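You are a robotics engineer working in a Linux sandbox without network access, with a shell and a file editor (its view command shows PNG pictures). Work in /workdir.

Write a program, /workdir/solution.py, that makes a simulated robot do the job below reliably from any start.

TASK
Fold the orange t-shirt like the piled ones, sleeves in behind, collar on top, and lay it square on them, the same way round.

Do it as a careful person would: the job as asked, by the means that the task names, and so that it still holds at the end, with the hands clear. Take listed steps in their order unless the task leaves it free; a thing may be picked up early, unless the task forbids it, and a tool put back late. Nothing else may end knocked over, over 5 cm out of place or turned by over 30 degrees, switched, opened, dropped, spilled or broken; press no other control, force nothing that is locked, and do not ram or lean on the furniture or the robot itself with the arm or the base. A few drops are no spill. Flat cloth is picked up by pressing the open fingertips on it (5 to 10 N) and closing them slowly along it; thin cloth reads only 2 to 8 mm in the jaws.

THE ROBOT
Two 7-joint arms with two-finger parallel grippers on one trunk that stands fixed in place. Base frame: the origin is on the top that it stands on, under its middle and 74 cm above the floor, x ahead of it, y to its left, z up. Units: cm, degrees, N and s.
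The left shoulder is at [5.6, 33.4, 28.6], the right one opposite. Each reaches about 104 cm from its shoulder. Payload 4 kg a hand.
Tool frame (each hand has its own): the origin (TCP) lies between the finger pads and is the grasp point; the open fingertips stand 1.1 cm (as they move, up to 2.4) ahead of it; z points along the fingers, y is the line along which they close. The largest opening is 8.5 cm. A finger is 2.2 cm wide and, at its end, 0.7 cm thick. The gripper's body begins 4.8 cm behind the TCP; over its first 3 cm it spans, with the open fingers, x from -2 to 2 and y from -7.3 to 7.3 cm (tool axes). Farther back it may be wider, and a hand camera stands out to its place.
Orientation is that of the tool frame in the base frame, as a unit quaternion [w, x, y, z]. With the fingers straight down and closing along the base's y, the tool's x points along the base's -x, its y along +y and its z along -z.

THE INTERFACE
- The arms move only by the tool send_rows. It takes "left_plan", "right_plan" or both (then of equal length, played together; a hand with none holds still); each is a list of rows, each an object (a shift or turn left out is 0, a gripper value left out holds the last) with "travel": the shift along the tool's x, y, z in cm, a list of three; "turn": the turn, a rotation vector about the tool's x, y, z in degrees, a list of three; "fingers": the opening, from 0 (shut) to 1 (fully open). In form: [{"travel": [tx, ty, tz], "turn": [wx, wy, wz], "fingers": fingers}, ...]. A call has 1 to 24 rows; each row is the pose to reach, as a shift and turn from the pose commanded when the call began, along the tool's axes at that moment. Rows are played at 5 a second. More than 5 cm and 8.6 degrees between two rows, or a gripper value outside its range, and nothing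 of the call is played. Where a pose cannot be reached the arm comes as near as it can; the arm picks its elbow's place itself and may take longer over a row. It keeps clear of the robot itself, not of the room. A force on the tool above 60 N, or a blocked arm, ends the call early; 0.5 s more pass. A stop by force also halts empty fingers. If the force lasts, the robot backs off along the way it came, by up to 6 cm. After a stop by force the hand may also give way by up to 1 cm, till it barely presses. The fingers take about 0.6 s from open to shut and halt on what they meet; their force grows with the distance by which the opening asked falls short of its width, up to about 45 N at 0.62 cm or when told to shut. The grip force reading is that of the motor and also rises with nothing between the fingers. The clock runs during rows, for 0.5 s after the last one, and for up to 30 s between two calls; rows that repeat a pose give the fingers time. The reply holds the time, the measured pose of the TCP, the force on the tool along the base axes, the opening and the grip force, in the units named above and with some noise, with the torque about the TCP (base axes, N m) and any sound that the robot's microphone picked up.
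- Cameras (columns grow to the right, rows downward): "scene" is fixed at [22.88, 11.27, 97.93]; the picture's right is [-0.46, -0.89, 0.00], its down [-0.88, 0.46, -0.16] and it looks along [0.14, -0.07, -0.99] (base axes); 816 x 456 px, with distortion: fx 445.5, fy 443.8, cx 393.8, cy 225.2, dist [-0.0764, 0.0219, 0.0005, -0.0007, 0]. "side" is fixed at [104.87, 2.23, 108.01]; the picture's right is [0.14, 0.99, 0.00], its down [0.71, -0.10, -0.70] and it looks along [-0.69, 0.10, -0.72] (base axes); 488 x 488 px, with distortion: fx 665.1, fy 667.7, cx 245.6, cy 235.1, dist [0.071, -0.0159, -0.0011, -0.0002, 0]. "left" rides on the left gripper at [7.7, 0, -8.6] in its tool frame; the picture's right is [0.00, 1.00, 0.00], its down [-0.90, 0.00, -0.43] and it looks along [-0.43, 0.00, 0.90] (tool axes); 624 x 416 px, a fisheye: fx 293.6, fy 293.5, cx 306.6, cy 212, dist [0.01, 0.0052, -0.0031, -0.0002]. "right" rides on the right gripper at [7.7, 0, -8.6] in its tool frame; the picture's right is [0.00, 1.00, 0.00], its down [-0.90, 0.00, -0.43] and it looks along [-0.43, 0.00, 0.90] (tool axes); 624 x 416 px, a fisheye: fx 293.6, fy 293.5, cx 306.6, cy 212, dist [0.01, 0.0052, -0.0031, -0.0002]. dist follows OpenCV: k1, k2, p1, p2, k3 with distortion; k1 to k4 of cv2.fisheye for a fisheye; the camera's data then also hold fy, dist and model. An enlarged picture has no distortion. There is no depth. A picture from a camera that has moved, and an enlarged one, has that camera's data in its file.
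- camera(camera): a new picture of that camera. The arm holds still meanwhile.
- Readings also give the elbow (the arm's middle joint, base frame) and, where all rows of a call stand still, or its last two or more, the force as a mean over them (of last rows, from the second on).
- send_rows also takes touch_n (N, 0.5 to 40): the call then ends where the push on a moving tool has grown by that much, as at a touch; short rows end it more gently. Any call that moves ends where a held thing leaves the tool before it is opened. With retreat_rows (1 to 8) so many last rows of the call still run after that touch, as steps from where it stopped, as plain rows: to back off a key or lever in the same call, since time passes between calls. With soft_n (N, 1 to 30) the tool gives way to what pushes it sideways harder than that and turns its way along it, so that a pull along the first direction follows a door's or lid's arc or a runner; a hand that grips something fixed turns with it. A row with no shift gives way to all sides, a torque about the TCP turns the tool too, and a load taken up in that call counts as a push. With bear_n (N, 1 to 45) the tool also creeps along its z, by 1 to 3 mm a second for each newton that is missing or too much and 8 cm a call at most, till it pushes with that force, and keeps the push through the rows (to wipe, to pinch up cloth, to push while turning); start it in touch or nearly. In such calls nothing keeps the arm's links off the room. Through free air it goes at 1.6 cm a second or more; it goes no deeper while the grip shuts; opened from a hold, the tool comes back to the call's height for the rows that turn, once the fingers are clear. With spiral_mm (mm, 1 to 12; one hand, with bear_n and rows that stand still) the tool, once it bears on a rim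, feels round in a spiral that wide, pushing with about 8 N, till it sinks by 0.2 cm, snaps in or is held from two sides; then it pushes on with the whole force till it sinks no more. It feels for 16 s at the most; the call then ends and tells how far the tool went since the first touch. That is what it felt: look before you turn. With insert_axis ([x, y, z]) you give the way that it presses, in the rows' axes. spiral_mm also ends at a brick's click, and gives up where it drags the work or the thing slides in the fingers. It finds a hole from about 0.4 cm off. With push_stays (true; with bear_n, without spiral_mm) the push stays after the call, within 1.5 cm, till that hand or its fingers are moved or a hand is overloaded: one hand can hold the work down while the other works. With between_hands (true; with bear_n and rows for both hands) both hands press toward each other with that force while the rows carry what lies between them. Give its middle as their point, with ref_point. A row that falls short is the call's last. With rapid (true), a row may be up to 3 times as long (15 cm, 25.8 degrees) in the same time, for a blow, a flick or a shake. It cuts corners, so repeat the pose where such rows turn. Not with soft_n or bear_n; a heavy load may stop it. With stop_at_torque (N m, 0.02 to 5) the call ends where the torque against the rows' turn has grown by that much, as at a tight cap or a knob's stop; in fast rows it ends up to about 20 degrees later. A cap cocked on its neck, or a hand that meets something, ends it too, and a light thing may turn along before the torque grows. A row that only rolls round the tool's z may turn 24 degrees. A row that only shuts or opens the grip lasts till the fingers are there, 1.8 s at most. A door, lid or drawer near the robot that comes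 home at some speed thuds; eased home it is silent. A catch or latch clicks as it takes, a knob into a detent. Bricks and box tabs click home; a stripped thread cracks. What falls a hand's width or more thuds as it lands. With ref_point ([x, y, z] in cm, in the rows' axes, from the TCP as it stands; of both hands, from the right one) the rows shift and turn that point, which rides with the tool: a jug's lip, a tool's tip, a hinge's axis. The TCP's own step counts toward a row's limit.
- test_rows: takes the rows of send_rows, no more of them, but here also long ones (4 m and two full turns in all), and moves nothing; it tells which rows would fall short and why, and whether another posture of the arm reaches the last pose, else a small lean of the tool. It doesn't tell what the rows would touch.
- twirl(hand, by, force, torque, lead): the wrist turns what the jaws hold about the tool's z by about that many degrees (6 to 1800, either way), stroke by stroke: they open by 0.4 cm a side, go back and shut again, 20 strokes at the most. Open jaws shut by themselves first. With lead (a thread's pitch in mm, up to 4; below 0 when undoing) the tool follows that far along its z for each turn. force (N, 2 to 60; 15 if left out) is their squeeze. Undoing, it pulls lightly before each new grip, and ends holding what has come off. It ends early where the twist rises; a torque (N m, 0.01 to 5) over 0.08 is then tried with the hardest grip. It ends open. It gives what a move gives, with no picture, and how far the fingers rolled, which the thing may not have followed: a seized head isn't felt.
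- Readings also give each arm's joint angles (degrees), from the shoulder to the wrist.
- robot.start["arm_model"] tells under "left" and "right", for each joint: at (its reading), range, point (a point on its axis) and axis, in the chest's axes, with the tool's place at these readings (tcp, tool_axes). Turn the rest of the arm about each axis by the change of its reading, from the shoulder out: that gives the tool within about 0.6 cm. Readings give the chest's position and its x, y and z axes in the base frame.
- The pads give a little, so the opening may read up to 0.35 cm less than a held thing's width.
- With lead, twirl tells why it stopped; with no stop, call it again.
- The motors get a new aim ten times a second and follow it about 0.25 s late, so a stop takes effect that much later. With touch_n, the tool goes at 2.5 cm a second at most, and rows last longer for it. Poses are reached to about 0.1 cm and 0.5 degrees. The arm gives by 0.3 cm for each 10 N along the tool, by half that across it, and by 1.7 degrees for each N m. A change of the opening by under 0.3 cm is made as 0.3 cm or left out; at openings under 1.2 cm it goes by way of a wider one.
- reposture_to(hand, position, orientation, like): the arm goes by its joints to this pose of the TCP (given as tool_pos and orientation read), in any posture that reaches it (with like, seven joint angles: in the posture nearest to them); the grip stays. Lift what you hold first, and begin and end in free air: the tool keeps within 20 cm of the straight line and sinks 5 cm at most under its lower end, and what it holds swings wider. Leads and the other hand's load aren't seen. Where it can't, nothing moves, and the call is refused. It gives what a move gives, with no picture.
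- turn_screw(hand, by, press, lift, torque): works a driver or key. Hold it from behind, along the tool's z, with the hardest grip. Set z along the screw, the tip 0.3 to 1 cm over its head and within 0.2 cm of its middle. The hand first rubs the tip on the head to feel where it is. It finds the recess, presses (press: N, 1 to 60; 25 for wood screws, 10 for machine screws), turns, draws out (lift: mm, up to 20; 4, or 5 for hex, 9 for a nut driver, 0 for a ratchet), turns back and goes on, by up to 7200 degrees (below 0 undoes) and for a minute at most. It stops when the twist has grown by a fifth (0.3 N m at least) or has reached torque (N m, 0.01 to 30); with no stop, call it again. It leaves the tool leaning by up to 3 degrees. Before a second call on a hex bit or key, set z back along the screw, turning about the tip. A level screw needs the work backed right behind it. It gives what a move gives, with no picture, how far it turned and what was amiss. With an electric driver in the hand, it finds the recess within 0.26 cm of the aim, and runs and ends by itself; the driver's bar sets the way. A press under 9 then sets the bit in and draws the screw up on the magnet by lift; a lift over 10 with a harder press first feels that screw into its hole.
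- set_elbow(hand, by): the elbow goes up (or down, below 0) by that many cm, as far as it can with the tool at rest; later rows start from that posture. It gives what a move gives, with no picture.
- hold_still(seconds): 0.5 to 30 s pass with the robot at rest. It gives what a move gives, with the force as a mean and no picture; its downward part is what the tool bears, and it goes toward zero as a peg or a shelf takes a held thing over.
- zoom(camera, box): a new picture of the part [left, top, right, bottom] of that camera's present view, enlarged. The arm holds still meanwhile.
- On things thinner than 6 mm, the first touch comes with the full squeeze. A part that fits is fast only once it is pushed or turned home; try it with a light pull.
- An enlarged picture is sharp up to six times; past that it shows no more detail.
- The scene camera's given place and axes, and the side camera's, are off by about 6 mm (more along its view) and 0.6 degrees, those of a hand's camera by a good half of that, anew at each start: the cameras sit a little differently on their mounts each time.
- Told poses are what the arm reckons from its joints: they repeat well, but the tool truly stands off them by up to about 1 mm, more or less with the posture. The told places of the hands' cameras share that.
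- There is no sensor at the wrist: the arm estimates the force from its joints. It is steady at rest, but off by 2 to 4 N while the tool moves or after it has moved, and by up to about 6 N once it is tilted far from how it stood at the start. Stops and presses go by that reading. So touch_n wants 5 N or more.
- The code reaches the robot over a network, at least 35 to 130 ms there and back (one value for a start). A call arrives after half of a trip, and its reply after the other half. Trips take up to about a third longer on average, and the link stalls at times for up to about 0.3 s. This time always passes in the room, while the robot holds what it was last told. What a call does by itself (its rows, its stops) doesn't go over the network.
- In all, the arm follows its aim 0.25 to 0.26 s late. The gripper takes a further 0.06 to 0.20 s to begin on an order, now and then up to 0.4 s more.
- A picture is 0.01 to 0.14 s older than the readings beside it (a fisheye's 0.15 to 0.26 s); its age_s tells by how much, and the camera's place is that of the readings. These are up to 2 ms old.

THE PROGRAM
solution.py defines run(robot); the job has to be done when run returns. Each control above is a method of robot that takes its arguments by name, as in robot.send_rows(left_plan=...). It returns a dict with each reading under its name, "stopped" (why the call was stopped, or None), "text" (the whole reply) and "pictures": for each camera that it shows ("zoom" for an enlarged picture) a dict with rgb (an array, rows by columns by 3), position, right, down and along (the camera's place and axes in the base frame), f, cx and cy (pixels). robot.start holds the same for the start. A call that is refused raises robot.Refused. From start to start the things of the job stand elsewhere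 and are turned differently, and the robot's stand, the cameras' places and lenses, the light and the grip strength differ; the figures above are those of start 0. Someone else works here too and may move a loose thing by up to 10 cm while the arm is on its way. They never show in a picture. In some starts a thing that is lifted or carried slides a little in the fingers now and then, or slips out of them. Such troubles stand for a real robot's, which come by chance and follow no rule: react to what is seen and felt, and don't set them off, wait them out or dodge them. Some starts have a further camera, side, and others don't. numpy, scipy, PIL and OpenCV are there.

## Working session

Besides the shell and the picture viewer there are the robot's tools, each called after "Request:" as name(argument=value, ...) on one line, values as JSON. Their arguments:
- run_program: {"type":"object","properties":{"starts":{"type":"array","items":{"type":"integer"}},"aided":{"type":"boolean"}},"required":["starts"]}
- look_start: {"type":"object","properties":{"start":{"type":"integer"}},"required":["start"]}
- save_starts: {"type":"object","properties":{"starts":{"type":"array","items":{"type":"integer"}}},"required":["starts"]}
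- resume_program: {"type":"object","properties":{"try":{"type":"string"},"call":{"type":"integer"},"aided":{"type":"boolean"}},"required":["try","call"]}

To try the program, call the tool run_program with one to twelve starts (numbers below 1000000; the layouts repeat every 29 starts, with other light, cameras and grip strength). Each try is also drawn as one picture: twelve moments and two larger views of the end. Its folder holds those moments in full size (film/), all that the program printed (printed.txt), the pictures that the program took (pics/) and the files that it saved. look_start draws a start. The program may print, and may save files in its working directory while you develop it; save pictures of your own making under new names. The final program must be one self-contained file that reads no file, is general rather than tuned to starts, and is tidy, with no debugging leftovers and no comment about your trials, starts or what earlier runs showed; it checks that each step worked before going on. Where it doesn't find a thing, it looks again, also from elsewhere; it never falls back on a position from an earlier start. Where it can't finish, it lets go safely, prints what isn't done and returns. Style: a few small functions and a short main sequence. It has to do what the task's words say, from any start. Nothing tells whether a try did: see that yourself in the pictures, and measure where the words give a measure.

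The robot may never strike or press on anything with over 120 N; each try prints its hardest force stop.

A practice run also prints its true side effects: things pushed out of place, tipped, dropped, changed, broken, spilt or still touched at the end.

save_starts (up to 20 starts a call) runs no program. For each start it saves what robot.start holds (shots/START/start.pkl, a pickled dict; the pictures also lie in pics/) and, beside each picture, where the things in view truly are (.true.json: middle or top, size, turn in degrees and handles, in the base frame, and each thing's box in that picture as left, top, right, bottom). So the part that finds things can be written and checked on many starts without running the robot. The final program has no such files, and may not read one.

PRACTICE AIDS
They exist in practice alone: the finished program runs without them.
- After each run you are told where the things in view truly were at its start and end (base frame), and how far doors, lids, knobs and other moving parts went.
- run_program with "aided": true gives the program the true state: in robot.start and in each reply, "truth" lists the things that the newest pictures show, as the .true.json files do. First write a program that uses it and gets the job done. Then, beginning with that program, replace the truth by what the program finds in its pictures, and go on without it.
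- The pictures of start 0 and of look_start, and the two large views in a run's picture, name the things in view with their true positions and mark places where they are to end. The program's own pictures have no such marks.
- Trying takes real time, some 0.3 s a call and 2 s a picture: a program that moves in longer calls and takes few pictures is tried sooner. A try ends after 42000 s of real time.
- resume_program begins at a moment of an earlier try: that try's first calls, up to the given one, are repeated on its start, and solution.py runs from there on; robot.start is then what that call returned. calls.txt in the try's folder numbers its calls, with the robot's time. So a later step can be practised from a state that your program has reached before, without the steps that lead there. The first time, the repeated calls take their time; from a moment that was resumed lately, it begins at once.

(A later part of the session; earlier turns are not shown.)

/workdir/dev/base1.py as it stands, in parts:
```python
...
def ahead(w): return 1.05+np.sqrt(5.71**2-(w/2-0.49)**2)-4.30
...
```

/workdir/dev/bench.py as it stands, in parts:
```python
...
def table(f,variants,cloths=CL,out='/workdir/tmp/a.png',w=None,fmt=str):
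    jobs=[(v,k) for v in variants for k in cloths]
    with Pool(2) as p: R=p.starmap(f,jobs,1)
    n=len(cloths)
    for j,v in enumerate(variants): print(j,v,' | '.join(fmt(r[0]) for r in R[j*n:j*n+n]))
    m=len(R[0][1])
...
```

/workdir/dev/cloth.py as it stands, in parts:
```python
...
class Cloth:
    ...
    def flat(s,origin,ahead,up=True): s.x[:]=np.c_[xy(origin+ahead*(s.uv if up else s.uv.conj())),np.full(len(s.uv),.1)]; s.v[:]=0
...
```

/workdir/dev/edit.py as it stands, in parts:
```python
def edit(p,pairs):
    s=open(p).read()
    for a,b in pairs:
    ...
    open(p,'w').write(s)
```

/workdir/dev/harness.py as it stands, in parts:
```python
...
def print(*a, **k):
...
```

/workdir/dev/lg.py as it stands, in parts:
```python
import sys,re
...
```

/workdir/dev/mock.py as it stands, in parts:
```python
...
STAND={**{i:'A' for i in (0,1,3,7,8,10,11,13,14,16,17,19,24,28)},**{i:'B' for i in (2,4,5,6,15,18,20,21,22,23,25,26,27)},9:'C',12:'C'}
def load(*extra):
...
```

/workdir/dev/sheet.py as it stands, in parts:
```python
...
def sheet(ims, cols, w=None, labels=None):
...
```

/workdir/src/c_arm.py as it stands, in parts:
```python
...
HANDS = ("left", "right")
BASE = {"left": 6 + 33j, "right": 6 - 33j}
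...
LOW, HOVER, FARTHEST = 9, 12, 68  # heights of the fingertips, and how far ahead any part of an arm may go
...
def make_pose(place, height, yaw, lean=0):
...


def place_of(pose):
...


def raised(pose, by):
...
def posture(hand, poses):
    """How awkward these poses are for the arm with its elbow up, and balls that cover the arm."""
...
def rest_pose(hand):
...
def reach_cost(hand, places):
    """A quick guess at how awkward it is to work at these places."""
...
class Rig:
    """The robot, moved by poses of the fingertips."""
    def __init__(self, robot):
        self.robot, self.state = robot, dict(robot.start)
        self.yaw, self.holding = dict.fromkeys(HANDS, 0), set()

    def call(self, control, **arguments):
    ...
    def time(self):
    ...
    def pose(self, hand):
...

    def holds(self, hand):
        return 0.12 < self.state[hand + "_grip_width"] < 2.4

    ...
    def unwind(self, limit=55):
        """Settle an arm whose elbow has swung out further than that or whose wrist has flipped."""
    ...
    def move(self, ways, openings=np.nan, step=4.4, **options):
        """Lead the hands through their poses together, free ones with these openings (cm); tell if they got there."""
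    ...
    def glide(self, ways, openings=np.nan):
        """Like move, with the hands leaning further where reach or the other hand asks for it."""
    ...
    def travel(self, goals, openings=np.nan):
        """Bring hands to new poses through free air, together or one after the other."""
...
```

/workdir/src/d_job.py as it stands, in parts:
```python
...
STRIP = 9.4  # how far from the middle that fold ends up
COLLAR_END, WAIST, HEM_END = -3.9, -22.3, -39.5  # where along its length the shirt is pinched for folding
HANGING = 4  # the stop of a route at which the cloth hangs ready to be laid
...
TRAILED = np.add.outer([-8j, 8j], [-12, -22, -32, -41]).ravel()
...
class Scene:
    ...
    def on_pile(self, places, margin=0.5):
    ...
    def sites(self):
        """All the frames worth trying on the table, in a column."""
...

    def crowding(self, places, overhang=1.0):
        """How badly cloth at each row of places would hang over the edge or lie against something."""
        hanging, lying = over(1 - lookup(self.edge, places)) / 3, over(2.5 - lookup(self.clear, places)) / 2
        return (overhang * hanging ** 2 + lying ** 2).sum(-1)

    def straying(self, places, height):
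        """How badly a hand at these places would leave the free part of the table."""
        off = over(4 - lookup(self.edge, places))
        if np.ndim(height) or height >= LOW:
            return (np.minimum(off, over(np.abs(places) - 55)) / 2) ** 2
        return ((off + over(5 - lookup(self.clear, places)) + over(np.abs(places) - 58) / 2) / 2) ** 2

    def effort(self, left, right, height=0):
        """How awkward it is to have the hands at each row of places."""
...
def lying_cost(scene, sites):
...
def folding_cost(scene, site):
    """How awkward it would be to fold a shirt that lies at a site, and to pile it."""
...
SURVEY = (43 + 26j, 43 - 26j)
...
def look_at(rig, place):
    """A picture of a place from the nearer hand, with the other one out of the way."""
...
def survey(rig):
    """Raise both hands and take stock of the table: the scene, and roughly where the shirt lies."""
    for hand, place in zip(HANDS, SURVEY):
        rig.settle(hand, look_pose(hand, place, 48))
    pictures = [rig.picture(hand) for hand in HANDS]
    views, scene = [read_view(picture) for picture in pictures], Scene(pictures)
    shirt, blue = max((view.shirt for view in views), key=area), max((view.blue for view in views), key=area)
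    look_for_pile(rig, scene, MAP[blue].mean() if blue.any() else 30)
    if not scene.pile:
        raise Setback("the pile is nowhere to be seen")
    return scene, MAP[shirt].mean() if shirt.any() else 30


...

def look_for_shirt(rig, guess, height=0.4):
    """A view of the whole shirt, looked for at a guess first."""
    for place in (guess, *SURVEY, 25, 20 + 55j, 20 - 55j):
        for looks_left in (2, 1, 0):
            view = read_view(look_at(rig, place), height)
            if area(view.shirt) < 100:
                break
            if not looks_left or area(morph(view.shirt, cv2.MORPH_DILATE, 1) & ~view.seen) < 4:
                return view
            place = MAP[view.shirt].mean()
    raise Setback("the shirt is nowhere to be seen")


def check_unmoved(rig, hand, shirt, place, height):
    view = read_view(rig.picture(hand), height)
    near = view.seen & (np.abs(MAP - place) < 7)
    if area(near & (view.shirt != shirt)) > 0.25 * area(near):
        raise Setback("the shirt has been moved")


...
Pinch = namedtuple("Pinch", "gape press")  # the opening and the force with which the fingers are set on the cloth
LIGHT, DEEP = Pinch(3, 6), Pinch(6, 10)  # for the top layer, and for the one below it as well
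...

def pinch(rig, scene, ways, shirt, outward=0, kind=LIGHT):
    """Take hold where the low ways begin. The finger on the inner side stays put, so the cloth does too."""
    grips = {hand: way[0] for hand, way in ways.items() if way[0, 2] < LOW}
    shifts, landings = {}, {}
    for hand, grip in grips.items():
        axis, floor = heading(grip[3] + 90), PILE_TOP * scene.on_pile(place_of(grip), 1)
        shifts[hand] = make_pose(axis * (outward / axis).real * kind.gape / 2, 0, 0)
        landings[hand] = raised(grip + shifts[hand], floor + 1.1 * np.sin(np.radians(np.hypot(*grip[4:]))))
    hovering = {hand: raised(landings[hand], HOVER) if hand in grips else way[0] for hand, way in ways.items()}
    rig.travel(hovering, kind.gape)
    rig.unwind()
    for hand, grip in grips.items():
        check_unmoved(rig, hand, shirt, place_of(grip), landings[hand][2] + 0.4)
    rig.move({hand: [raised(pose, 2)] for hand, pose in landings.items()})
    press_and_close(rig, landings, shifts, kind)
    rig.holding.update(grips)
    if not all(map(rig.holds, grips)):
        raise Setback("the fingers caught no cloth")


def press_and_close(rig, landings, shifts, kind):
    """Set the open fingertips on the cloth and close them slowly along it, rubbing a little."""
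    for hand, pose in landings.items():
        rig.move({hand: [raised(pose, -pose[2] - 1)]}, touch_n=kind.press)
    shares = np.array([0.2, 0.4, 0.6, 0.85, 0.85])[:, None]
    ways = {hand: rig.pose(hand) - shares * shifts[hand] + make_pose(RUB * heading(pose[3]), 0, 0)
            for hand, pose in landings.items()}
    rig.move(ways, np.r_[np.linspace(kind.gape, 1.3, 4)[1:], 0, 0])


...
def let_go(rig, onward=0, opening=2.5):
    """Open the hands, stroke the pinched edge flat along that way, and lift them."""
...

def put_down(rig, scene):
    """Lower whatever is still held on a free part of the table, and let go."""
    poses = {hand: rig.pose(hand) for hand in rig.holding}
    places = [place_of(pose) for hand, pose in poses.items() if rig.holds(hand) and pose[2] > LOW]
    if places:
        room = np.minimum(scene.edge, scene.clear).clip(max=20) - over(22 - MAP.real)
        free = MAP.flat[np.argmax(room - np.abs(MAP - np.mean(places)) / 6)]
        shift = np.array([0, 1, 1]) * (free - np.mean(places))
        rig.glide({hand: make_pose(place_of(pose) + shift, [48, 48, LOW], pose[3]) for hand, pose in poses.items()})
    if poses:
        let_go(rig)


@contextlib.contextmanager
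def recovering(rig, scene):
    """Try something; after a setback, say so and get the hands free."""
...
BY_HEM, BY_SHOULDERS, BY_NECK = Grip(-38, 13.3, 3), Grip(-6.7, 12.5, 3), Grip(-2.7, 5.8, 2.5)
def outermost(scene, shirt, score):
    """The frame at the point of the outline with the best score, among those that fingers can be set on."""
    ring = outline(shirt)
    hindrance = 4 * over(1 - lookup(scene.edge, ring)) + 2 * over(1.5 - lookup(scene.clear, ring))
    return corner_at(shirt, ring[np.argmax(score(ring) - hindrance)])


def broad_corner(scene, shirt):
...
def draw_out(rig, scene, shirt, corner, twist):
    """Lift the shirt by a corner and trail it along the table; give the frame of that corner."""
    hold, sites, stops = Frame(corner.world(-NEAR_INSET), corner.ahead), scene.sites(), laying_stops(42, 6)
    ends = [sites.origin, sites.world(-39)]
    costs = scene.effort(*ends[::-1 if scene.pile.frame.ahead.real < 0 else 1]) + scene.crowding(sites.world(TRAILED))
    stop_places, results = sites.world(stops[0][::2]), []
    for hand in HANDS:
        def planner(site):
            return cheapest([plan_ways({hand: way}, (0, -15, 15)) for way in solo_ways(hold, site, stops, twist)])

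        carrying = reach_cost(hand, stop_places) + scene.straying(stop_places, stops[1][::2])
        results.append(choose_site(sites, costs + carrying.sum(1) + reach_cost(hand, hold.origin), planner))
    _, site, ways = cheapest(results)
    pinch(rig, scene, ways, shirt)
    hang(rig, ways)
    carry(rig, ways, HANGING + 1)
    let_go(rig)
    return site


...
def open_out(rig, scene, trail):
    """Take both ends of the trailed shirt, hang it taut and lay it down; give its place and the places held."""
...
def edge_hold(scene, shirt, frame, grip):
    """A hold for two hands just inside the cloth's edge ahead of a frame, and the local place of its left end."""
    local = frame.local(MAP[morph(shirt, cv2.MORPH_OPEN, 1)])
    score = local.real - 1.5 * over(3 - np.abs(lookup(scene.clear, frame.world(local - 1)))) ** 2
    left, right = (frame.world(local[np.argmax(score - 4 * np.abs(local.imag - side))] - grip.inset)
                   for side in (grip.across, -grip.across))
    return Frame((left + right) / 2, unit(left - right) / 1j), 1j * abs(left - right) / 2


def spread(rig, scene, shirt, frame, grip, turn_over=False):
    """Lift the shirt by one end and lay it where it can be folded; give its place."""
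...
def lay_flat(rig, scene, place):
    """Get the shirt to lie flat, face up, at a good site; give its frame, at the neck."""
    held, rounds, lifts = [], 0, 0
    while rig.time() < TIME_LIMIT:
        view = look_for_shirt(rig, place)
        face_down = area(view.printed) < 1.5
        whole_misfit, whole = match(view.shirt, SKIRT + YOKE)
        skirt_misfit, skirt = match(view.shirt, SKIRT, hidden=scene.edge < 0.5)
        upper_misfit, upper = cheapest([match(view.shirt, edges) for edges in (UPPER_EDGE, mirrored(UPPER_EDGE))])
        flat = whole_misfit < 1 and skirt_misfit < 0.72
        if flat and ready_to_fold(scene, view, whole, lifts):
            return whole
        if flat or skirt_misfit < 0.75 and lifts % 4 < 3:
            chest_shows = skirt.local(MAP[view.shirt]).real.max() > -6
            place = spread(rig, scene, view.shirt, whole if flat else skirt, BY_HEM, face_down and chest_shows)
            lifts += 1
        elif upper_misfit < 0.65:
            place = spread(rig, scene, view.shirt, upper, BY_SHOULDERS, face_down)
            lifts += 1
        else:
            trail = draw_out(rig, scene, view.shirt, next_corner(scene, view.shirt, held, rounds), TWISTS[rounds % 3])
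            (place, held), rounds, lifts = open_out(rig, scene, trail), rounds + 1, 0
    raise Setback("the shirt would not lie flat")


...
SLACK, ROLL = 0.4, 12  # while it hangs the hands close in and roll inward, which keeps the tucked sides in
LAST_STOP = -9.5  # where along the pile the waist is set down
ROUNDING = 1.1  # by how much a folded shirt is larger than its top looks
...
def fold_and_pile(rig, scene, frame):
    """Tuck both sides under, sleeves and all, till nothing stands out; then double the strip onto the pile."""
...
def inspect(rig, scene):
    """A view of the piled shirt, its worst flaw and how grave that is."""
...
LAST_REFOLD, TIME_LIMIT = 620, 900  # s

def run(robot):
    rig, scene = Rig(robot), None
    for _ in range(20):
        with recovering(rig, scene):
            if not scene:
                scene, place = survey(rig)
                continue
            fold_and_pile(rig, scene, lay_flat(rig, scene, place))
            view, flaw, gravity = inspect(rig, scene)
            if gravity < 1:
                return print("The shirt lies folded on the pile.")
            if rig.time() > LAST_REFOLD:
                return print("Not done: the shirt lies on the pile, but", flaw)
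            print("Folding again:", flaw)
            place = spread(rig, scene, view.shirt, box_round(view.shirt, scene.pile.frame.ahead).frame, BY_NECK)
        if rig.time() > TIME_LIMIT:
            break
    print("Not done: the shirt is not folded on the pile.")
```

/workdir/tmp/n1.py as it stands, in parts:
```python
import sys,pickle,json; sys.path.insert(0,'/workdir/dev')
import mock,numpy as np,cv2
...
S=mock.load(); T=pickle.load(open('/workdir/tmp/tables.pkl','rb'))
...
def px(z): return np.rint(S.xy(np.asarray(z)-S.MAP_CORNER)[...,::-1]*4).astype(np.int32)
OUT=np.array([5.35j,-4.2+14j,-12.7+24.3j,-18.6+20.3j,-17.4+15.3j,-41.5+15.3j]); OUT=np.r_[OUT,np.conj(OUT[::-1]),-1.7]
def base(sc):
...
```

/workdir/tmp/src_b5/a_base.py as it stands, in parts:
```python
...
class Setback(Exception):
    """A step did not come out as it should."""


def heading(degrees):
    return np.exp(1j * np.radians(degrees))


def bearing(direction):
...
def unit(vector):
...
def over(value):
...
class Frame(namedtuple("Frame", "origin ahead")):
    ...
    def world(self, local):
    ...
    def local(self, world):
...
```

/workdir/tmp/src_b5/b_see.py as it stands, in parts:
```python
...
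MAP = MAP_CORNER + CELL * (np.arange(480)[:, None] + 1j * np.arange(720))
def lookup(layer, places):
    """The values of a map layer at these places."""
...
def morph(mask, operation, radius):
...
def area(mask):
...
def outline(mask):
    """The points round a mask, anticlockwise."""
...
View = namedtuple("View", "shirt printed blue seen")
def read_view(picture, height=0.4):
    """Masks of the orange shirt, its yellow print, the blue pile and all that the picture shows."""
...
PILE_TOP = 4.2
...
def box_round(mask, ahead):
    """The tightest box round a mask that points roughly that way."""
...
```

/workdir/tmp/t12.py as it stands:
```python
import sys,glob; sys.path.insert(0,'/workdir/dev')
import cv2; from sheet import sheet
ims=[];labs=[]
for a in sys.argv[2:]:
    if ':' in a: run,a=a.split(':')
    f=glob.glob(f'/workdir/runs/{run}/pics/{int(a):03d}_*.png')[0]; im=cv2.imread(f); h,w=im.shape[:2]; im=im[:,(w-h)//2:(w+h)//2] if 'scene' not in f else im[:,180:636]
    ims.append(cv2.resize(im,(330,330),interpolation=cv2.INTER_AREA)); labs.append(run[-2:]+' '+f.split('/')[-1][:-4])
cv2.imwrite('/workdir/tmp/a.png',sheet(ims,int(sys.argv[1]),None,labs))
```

View /workdir/tmp/a.png

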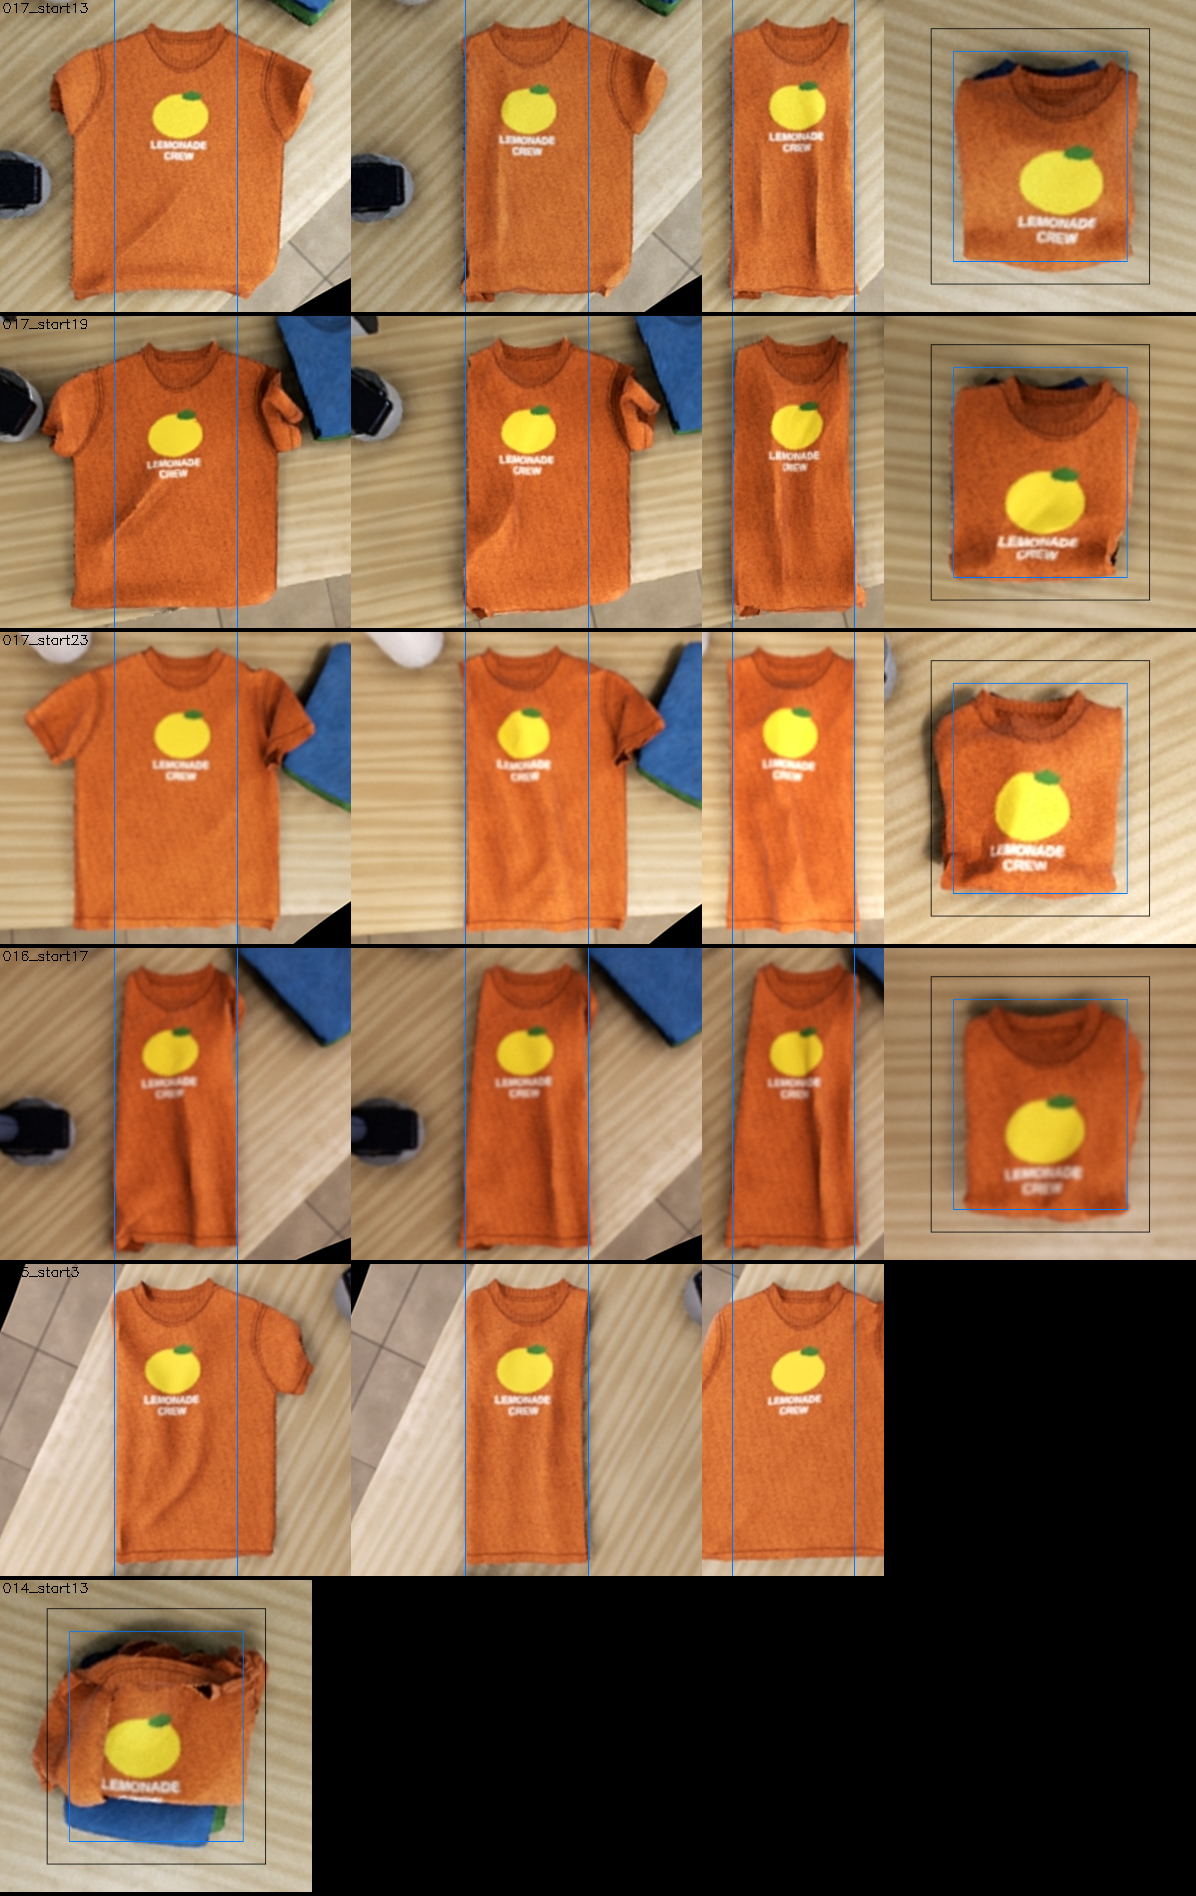

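```bash
cd /workdir; python3 tmp/t12.py 4 017_start0:62 63 65 66 207 208 210 211; python3 dev/lg.py 017_start0 'spread' f | head -16 | cut -c1-220;  python3 dev/lg.py 017_start0 '' f | tail -32 | cut -c1-220; grep -h ALL runs/017_start{13,19,23}/log.txt | cut -c1-600
```

```text
41 t89.5 w1765 spread/pinch/travel  | l [48.1,7.3,12,58.7,0.1,0.2] F[-2,-2,-1] w3.04 ff0 | r [33.8,-15.7,12.1,33.9,-4.7,-3] F[-3,0,2] w3.0 ff0
44 t90.8 w1773 lay_flat/spread/pinch  | l [48,7.3,2.1,59.1,0.1,-0.2] F[-1,0,0] w3.04 ff0 | r [33.8,-15.8,2.2,33.9,-4.5,-3.3] F[-3,0,3] w3.0 ff0
45 t92.6 w1799 spread/pinch/press_and_close  | l [48,7.4,0.2,58.6,-0.3,0.1] F[-1,0,1] w3.08 ff1 TOUCH
46 t94.3 w1834 spread/pinch/press_and_close  | r [33.7,-15.8,0.3,33.8,-4.4,-3.1] F[-2,2,4] w3.0 ff0 TOUCH
47 t96.4 w1898 spread/pinch/press_and_close  | l [47,8.1,0.3,58.6,-0.3,-0] F[0,-4,2] w0.4 ff16 | r [33.2,-14.8,0.3,33.9,-4.3,-3.1] F[-2,0,5] w0.33 ff16
48 t101.8 w2087 spread/hang/carry  | l [35.8,27.5,42.9,0.1,10.1,0] F[0,-2,0] w0.4 ff16 | r [9.5,27.6,43,-25.1,-17.6,30.2] F[-3,-1,0] w0.29 ff15
51 t106.4 w2205 lay_flat/spread/carry  | l [35.6,-15.5,1,-0.1,-5.2,-8.5] F[1,0,1] w0.4 ff16 | r [9,-15.5,0.8,-24.8,-0.2,-21.8] F[-1,1,1] w0.29 ff14
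54 t109.1 w2260 spread/let_go/glide  | l [35.6,-19.5,13,0,-5,-8.6] F[-0,-0,-2] w2.48 ff0 | r [9,-19.4,12.8,-24.9,5,-30.7] F[-3,0,1] w2.48 ff0
57 t119.3 w2295 spread/pinch/travel  | l [37,-13.9,12.4,6.2,-26.6,-2.8] F[-2,-2,-0] w2.96 ff0 | r [10,-16.9,12.6,6.3,-31.7,-3.5] F[-1,-0,1] w3.04 ff0
60 t121.4 w2303 lay_flat/spread/pinch  | l [36.8,-14,2.5,6.7,-26.4,-3.1] F[-0,-1,-1] w2.96 ff0 | r [10.1,-16.9,2.6,6.4,-32.3,-3.3] F[-2,2,2] w3.04 ff0
61 t123.0 w2325 spread/pinch/press_and_close  | l [36.8,-14.1,0.7,6.7,-26.4,-3.1] F[-1,-0,2] w2.96 ff0 TOUCH
62 t124.7 w2367 spread/pinch/press_and_close  | r [10,-17,0.8,6.4,-32.2,-3.4] F[-2,0,4] w3.04 ff0 TOUCH
63 t126.8 w2437 spread/pinch/press_and_close  | l [36.8,-12.7,0.8,6.7,-26.6,-3] F[-1,-2,1] w0.0 ff36 | r [10,-15.7,0.8,6.5,-32.5,-3.7] F[-3,-0,5] w0.36 ff9
   PRINT Setback: the fingers caught no cloth
68 t138.8 w2518 spread/pinch/travel  | l [36.3,-14.2,12.5,3.4,-27.8,-1.4] F[-1,-2,1] w3.08 ff0 | r [10.2,-15.6,12.4,28.5,-21,-11.5] F[-1,-0,2] w3.0 ff0
71 t140.1 w2527 lay_flat/spread/pinch  | l [36.5,-14.4,2.5,3.9,-28.4,-2] F[-2,-2,0] w3.08 ff0 | r [10.2,-15.7,2.4,29,-21,-11.4] F[-1,1,-0] w3.0 ff0
   match n4 0.34 at (24.8,25.0) 85 area 1275
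   match n10 0.70 at (25.1,24.7) 87 area 1275
   match n10 0.95 at (11.0,21.9) 116 area 1275
   ready False 0 48.4375 False 6.8
   site 64.6 (22.5,-15.5) -90
   site 69.4 (22.0,-13.2) -110
168 t321.2 w4458 spread/pinch/travel  | l [34.7,-15.7,12.3,-2.2,-22.1,1.1] F[-0,-2,-1] w2.96 ff0 | r [8.9,-13.6,12.3,52.9,-10.9,-14.7] F[-3,1,1] w3.0 ff0
171 t322.6 w4466 lay_flat/spread/pinch  | l [34.7,-15.8,2.5,-2.1,-22.7,0.6] F[-2,-2,1] w2.96 ff0 | r [9,-13.8,2.3,52.9,-11,-14.3] F[-2,1,2] w3.0 ff0
172 t324.3 w4489 spread/pinch/press_and_close  | l [34.6,-15.8,0.6,-2,-22.6,0.7] F[-2,-1,4] w2.96 ff0 TOUCH
173 t326.1 w4530 spread/pinch/press_and_close  | r [8.9,-13.8,0.5,52.9,-10.9,-14.3] F[-1,0,4] w3.0 ff0 TOUCH
174 t328.1 w4594 spread/pinch/press_and_close  | l [34.8,-14.6,0.8,-2.1,-22.6,0.5] F[-3,-2,4] w0.29 ff17 | r [8.5,-13.2,0.5,52.8,-10.7,-14.3] F[2,-0,7] w0.4 ff16
175 t332.7 w4732 spread/hang/carry  | l [35.7,27.5,43,0.3,9.8,0] F[-1,-2,-1] w0.29 ff16 | r [9.5,27.5,42.9,55.1,-25,43] F[-1,-3,0] w0.4 ff15
178 t337.4 w4856 lay_flat/spread/carry  | l [35.7,-15.4,0.9,-0.5,-4.6,-8.6] F[-2,-0,2] w0.29 ff17 | r [8.9,-15.4,0.8,55,-0.5,-21.8] F[-0,2,2] w0.4 ff16
181 t339.8 w4912 spread/let_go/glide  | l [35.8,-19.4,12.8,-0.2,-9.7,-16.9] F[-1,-0,2] w2.48 ff0 | r [8.9,-19.4,12.9,54.7,-0.3,-31.7] F[-2,2,1] w2.48 ff0
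182 t344.2 w4927 look_for_shirt/look_at/travel  | l [32.7,37.8,43.8,10.1,0.3,-0.3] F[0,-2,-2] w8.52 ff0 | r [21.8,-2.7,45.9,62.5,3.5,7.5] F[-2,-0,-0] w8.52 ff0
184 t348.3 w4938 look_for_shirt/look_at/travel  | l [21.6,2.8,46,-62.8,2.8,-5.9] F[-1,-1,1] w8.52 ff0 | r [32.6,-37.8,44,-9.9,0.4,0.1] F[-2,1,1] w8.52 ff0
185 t351.5 w4945 look_at/unwind/settle  | l [21.7,2.8,45.9,-62.5,3.1,-6] F[0,0,1] w8.52 ff0
186 t354.8 w4955 look_at/unwind/settle  | r [32.6,-37.7,44.1,-9.8,0.6,-0] F[-2,1,2] w8.52 ff0
188 t356.7 w4962 look_for_shirt/look_at/travel  | l [21.4,2.7,46,-63,2.9,-6] F[1,-0,-1] w8.52 ff0 | r [32.6,-37.7,43.9,-9.8,0.1,0.3] F[-2,1,1] w8.52 ff0
189 t359.0 w4971 look_at/unwind/settle  | l [21.4,2.7,46,-63,2.9,-6] F[1,-0,-0] w8.52 ff0
   match n11 0.57 at (20.9,23.7) 91 area 1371
   match n4 0.50 at (20.9,23.2) 91 area 1371
   match n10 0.94 at (23.8,24.2) 88 area 1371
   match n10 0.98 at (15.2,23.2) 107 area 1371
   piling 11.2
   ready True 1 49.0 True 7.8
191 t361.6 w4980 look_for_shirt/look_at/travel  | l [21.8,2.9,46,-62.6,2.7,-5.4] F[-1,-1,-0] w8.52 ff0 | r [32.6,-37.7,44,-10.2,-0,-0.2] F[-2,1,1] w8.52 ff0
192 t363.9 w4986 look_at/unwind/settle  | l [21.8,2.9,46,-62.6,2.8,-5.6] F[-1,-1,1] w8.52 ff0
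194 t365.8 w4993 look_for_shirt/look_at/travel  | l [21.5,2.7,46,-63,3.1,-5.7] F[-0,0,0] w8.52 ff0 | r [32.6,-37.7,44.1,-10.2,-0,-0.2] F[-2,1,1] w8.52 ff0
196 t367.6 w4999 look_for_shirt/look_at/travel  | l [21.4,2.7,46,-63,3.4,-6.4] F[-0,1,-0] w8.52 ff0 | r [32.6,-37.7,44,-9.8,-0.2,0.4] F[-2,1,1] w8.52 ff0
   match n11 0.52 at (21.4,23.7) 90 area 1361
   PRINT wall
   ALL [{'name': 'orange t-shirt', 'centre': [43.1, 36.3, 6.0], 'corners': [[38.3, 50.6, 4.7], [29.4, 33.4, 5.6], [46.5, 24.3, 6.0], [55.3, 40.2, 5.9]], 'top_z': 8.8, 'own_corners': [[34.2, 35.4, 6.9], [38.1, 42.6, 5.2], [37.9, 36.4, 5.5], [38.5, 37.7, 4.8]], 'lies_open': 0.28, 'neck': [34.5, 43.7, 4.3]}, {'name': 'folded blue t-shirt', 'centre': [41.0, 37.8, 3.1], 'size': [18.9, 22.9, 2.1], 'yaw': 59.0, 'tilt': 0, 'foot_top_z': [2.1, 4.2]}, {'name': 'folded green t-shirt', 'centre': [40.4, 37.1, 1.0], 'size': [18.9, 22.9, 2.1], 'yaw': 57.0, 'tilt': 0, 'foot_top_z': [-0.2, 2.2]}]
   ALL [{'name': 'orange t-shirt', 'centre': [41.1, 33.2, 5.8], 'corners': [[41.2, 47.7, 3.6], [27.2, 33.8, 6.0], [42.9, 20.5, 7.2], [53.6, 33.7, 5.9]], 'top_z': 8.4, 'own_corners': [[32.5, 35.5, 5.1], [37.5, 43.6, 5.3], [35.5, 36.3, 5.6], [40.4, 35.6, 5.9]], 'lies_open': 0.29, 'neck': [33.9, 42.1, 4.3]}, {'name': 'folded blue t-shirt', 'centre': [39.2, 34.5, 3.1], 'size': [18.9, 22.9, 2.1], 'yaw': 50.0, 'tilt': 0, 'foot_top_z': [2.1, 4.2]}, {'name': 'folded green t-shirt', 'centre': [39.5, 35.0, 1.0], 'size': [18.9, 22.9, 2.1], 'yaw': 48.0, 'tilt': 0, 'foot_top_z': [-0.2, 2.2]}]
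   ALL [{'name': 'orange t-shirt', 'centre': [24.7, 9.8, 5.9], 'corners': [[11.4, 6.3, 4.0], [28.0, -3.0, 6.4], [37.0, 13.4, 5.4], [20.1, 23.6, 5.2]], 'top_z': 9.0, 'own_corners': [[17.7, 9.6, 4.9], [19.8, 18.8, 5.3], [18.3, 10.1, 6.8], [21.8, 11.5, 5.6]], 'lies_open': 0.29, 'neck': [14.6, 15.6, 4.3]}, {'name': 'folded blue t-shirt', 'centre': [23.0, 11.7, 3.1], 'size': [18.9, 22.9, 2.1], 'yaw': 61.0, 'tilt': 0, 'foot_top_z': [2.1, 4.2]}, {'name': 'folded green t-shirt', 'centre': [23.8, 11.8, 1.0], 'size': [18.9, 22.9, 2.1], 'yaw': 59.0, 'tilt': 0, 'foot_top_z': [-0.2, 2.2]}]Exception ignored on flushing sys.stdout:
BrokenPipeError: [Errno 32] Broken pipe
```

View /workdir/tmp/a.png

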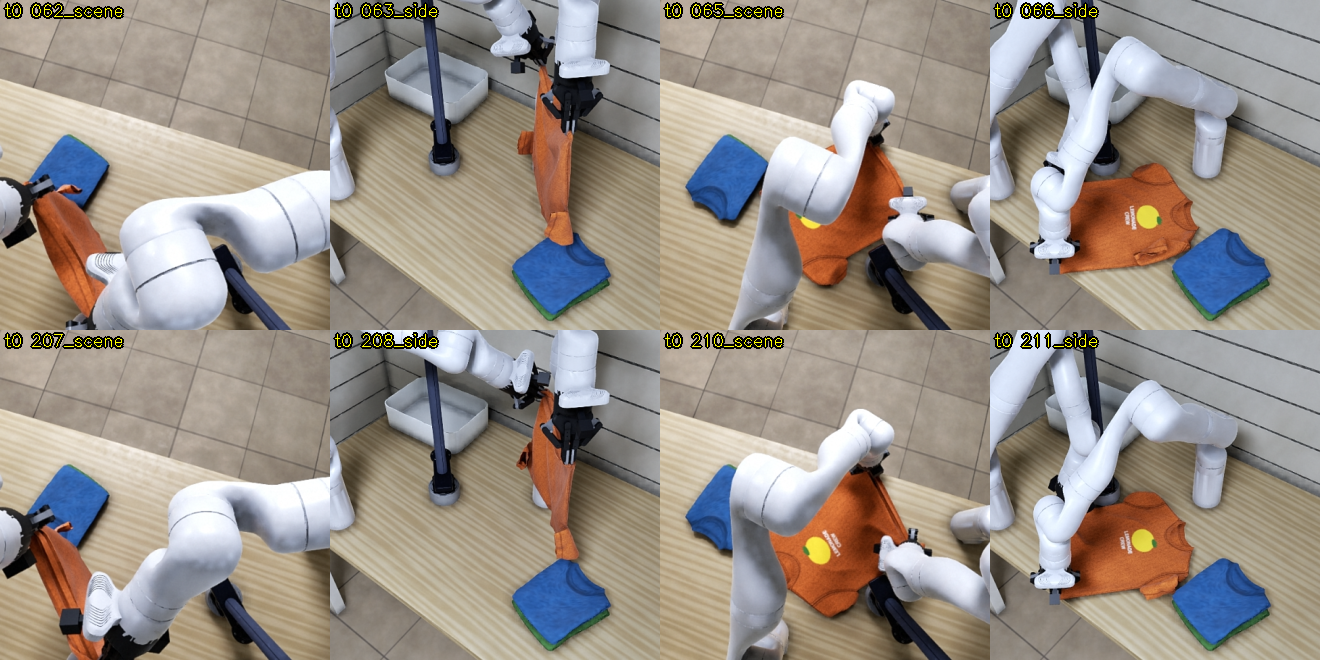

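```bash
cd /workdir; cat > tmp/e.py <<'E'
import sys; sys.path.insert(0,'/workdir/dev'); from edit import edit
edit('/workdir/src/a_base.py',[
('''    """A step did not come out as it should."""
''','''    """A step did not come out as it should."""


class Impasse(Exception):
    """The job cannot be finished."""
''')])
edit('/workdir/src/c_arm.py',[
('''        self.yaw, self.holding = dict.fromkeys(HANDS, 0), set()
''','''        self.yaw, self.holding, self.misses = dict.fromkeys(HANDS, 0), set(), 0
'''),
('''    def holds(self, hand):
        return 0.12 < self''','''    def holds(self, hand, least=0.12):
        return least < self'''),
])
edit('/workdir/src/d_job.py',[
('-3.9, -22.3, -39.5','-3.9, -22.8, -39.5'),('LAST_STOP = -9.5','LAST_STOP = -9.2'),
(('    def crowding','    def straying'),'''    def brink(self, places, margin):
        """How badly each row of places lacks that margin to the table's edge."""
        return ((over(margin - lookup(self.edge, places)) / 3) ** 2).sum(-1)

    def crowding(self, places, overhang=1.0):
        """How badly cloth at each row of places would hang over the edge or lie against something."""
        return overhang * self.brink(places, 1) + ((over(2.5 - lookup(self.clear, places)) / 2) ** 2).sum(-1)

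'''),
('raise Setback("the pile is nowhere to be seen")','raise Impasse("the pile is nowhere to be seen")'),
(('def look_for_shirt','def check_unmoved'),'''def look_for_shirt(rig, guess, height=0.4):
    """A view of the whole shirt, looked for at a guess first."""
    for place in (guess, *SURVEY, 25, 20 + 55j, 20 - 55j) * 2:
        for looks_left in (2, 1, 0):
            view = read_view(look_at(rig, place), height)
            if area(view.shirt) < 100:
                break
            middle, cut_off = MAP[view.shirt].mean(), area(morph(view.shirt, cv2.MORPH_DILATE, 1) & ~view.seen)
            if not looks_left or cut_off < 4 or cut_off < 15 and abs(middle - place) < 6:
                return view
            place = middle
    raise Impasse("the shirt is nowhere to be seen")


'''),
(('def pinch(','def press_and_close'),'''def pinch(rig, scene, ways, shirt, outward=0, kind=LIGHT):
    """Take hold where the low ways begin; after each miss, more firmly and further into the cloth.

    If it is told which way is outward, the finger on the inner side stays put, so the cloth does too.
    """
    grips = {hand: way[0] for hand, way in ways.items() if way[0, 2] < LOW}
    extra, shifts, landings = min(rig.misses, 3), {}, {}
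    kind = Pinch(min(kind.gape + extra, DEEP.gape), min(kind.press + extra, DEEP.press))
    for hand, grip in grips.items():
        axis, floor = heading(grip[3] + 90), PILE_TOP * scene.on_pile(place_of(grip), 1)
        further_in = extra * unit(MAP[shirt].mean() - place_of(grip))
        height = floor + 1.1 * np.sin(np.radians(np.hypot(*grip[4:])))
        shifts[hand] = make_pose(axis * (outward / axis).real * LIGHT.gape / 2, 0, 0)
        landings[hand] = grip + shifts[hand] + make_pose(further_in, height, 0)
    hovering = {hand: raised(landings[hand], HOVER) if hand in grips else way[0] for hand, way in ways.items()}
    rig.travel(hovering, kind.gape)
    rig.unwind()
    for hand, grip in grips.items():
        check_unmoved(rig, hand, shirt, place_of(grip), landings[hand][2] + 0.4)
    rig.move({hand: [raised(pose, 2)] for hand, pose in landings.items()})
    press_and_close(rig, landings, shifts, kind)
    rig.holding.update(grips)
    rig.misses = 0 if all(rig.holds(hand, 0.175) for hand in grips) else rig.misses + 1
    if rig.misses:
        raise Setback("the fingers caught too little cloth")


'''),
(('def put_down','@contextlib'),'''def put_down(rig, scene):
    """Lower cloth that still hangs in the air, by one hand, on the freest part of the table."""
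    carriers = [hand for hand in HANDS if hand in rig.holding and rig.holds(hand) and rig.pose(hand)[2] > 18]
    for hand in carriers[:1]:
        room = np.minimum(scene.edge - 3, scene.clear).clip(max=15) - reach_cost(hand, MAP) - np.abs(MAP - 25) / 10
        free = MAP.flat[np.argmax(room)]
        above = make_pose(free, 48, bearing(free - BASE[hand]))
        rig.glide({hand: make_pose(place_of(rig.pose(hand)), [40], rig.pose(hand)[3]) for hand in rig.holding})
        rig.holding = {hand}
        rig.travel({**{other: rest_pose(other) for other in HANDS}, hand: above}, 2.5)
        rig.move({hand: [raised(above, LOW - 48)]})


'''),
('''        put_down(rig, scene)
''','''        with contextlib.suppress(Setback, rig.robot.Refused):
            put_down(rig, scene)
        if rig.holding:
            let_go(rig)
'''),
('4 * over(1 - lookup(scene.edge, ring))','4 * over(2.5 - lookup(scene.edge, ring))'),
('''    costs = scene.effort(*ends[::-1 if scene.pile.frame.ahead.real < 0 else 1]) + scene.crowding(sites.world(TRAILED))
''','''    costs = scene.effort(*ends[::-1 if scene.pile.frame.ahead.real < 0 else 1]) + scene.crowding(sites.world(TRAILED))
    costs += 3 * scene.brink(sites.world(np.array([-24, -36, -48])), 14)
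'''),
('''    score = local.real - 1.5 * over(3 - np.abs(lookup(scene.clear, frame.world(local - 1)))) ** 2
''','''    hindrance = (over(3 - np.abs(lookup(scene.clear, frame.world(local - 1)))) ** 2
                 + over(4.2 - lookup(scene.edge, frame.world(local - grip.inset))) ** 2)
    score = local.real - 1.5 * hindrance
'''),
('''    raise Setback("the shirt would not lie flat")''','''    raise Impasse("the shirt would not lie flat")'''),
(('def run(robot)',''),'''def do_job(rig):
    """Go through the steps, anew after a setback, till the shirt lies neatly on the pile."""
    scene = place = None
    for _ in range(20):
        with recovering(rig, scene):
            if not scene:
                scene, place = survey(rig)
                continue
            fold_and_pile(rig, scene, lay_flat(rig, scene, place))
            view, flaw, gravity = inspect(rig, scene)
            if gravity < 1:
                return
            if rig.time() > LAST_REFOLD:
                raise Impasse("the shirt lies on the pile, but " + flaw)
            print("Folding again:", flaw)
            place = spread(rig, scene, view.shirt, box_round(view.shirt, scene.pile.frame.ahead).frame, BY_NECK)
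    raise Impasse("the shirt is not folded on the pile")


def run(robot):
    try:
        do_job(Rig(robot))
        print("The shirt lies folded on the pile.")
    except Impasse as reason:
        print("Not done:", reason)
'''),
])
E
python3 tmp/e.py
cat > dev/ideal.py <<'E'
"""Plans the usual sequence on every layout with ideal cloth shapes, and draws it."""
import sys,pickle,json,time; sys.path.insert(0,'/workdir/dev'); sys.path.insert(0,'/workdir/tmp')
import mock,cam,numpy as np,cv2
from n1 import S,scene,px,base,OUT,STAND
from sheet import sheet
from multiprocessing import Pool
F=S.Frame; H=S.heading
def ring(f): return S.outline(S.read_view(cam.load('/workdir/runs/'+f)).shirt)[::3]
def mask(r): m=np.zeros(S.MAP.shape,np.uint8); cv2.fillPoly(m,[px(r)],1); return m>0
HEAP=F(31.3+1.7j,S.unit(35.2+10.8j-31.3-1.7j)).local(ring('017_start0/pics/011_left.png'))
TRAIL=F(32.5-47.5j,H(-100)).local(ring('017_start15/pics/029_right.png'))
O=F(17.5+7.5j,H(160)); OPEN=O.local(ring('017_start16/pics/050_left.png')); SK=O.local(6+14.5j),H(151-160)
def job(i):
    sc=scene(i); tr=json.load(open(f'/workdir/shots/{i}/pics/000_scene.true.json'))['things'][0]; W=[]; notes=[]; ims=[]; st={}
    def pinch(rig,s,ways,shirt,*a,**k):
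        im=base(sc); im[shirt]=(150,180,255); W.append(ways)
        for h,w in ways.items():
            if w[0,2]<9:
                col=(0,0,255) if h=='left' else (0,140,0); cv2.polylines(im,[px(S.place_of(w))],False,col,2); cv2.circle(im,px(S.place_of(w[0])),6,col,-1); cv2.circle(im,px(S.place_of(w[min(4,len(w)-1)])),8,col,2)
        ims.append(im); notes.append('%.0f/%.0f e%.0f'%(st['c'],sum(S.posture(h,w)[0].sum() for h,w in ways.items()),min(S.lookup(sc.edge,S.place_of(w[0])) for w in ways.values() if w[0,2]<9)))
    S.pinch=pinch; S.hang=S.carry=S.let_go=lambda *a,**k:None; S.stretch=lambda r,s,w:w; ch=S.cheapest
    def ch2(r):
        r=ch(r)
        if sys._getframe(1).f_code.co_name not in ('best_pair',): st['c']=r[0]; st['r']=r
        return r
    S.cheapest=ch2
    def show(r): cv2.polylines(ims[-1],[px(r)],True,(0,0,0),1); return mask(r)
    c=sc.heap; m=mask(F(c,S.unit(complex(*tr['own_corners'][3][:2])-c)).world(HEAP)); t=time.process_time()
    trail=S.draw_out(None,sc,m,S.broad_corner(sc,m),50); m=show(trail.world(TRAIL))
    S.look_for_shirt=lambda *a:S.View(m,m,m,m); place,held=S.open_out(None,sc,trail); site=st['r'][1]
    same=site.local(held[0]).imag>0; f=(lambda z:z) if same else np.conj; m=show(site.world(f(OPEN))); sk=F(site.world(f(SK[0])),site.ahead*f(SK[1])); notes[-1]+=' same' if same else ' mirror'
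    for n,turn in enumerate((True,False)):
        S.spread(None,sc,m,sk,S.BY_HEM,turn); site=st['r'][1]; sk=F(site.world(-38),-site.ahead); m=show(sk.world(OUT)); notes[-1]+=' f%.0f/%.0f l%.0f'%(S.folding_cost(sc,sk),sc.folding[1].min(),S.lying_cost(sc,F(np.array([[sk.origin]]),np.array([[sk.ahead]])))[0])
    S.cheapest=ch; notes[0]='%d %s cpu%.0f'%(i,notes[0],time.process_time()-t)
    return [im[40:360,100:600][::-1,::-1].copy() for im in ims],notes
if __name__=='__main__':
    ids=[int(a) for a in sys.argv[1:]]
    with Pool(2,maxtasksperchild=1) as p: R=p.map(job,ids,1)
    cv2.imwrite('/workdir/tmp/a.png',sheet([a for r in R for a in r[0]],8,240,[a for r in R for a in r[1]]))
E
time python3 dev/ideal.py 0 1 3 7 8 10 11 13 14 16 17 19 24 28 9 12
```

```text
real	0m45.692s
user	1m28.026s
sys	0m0.491s
```

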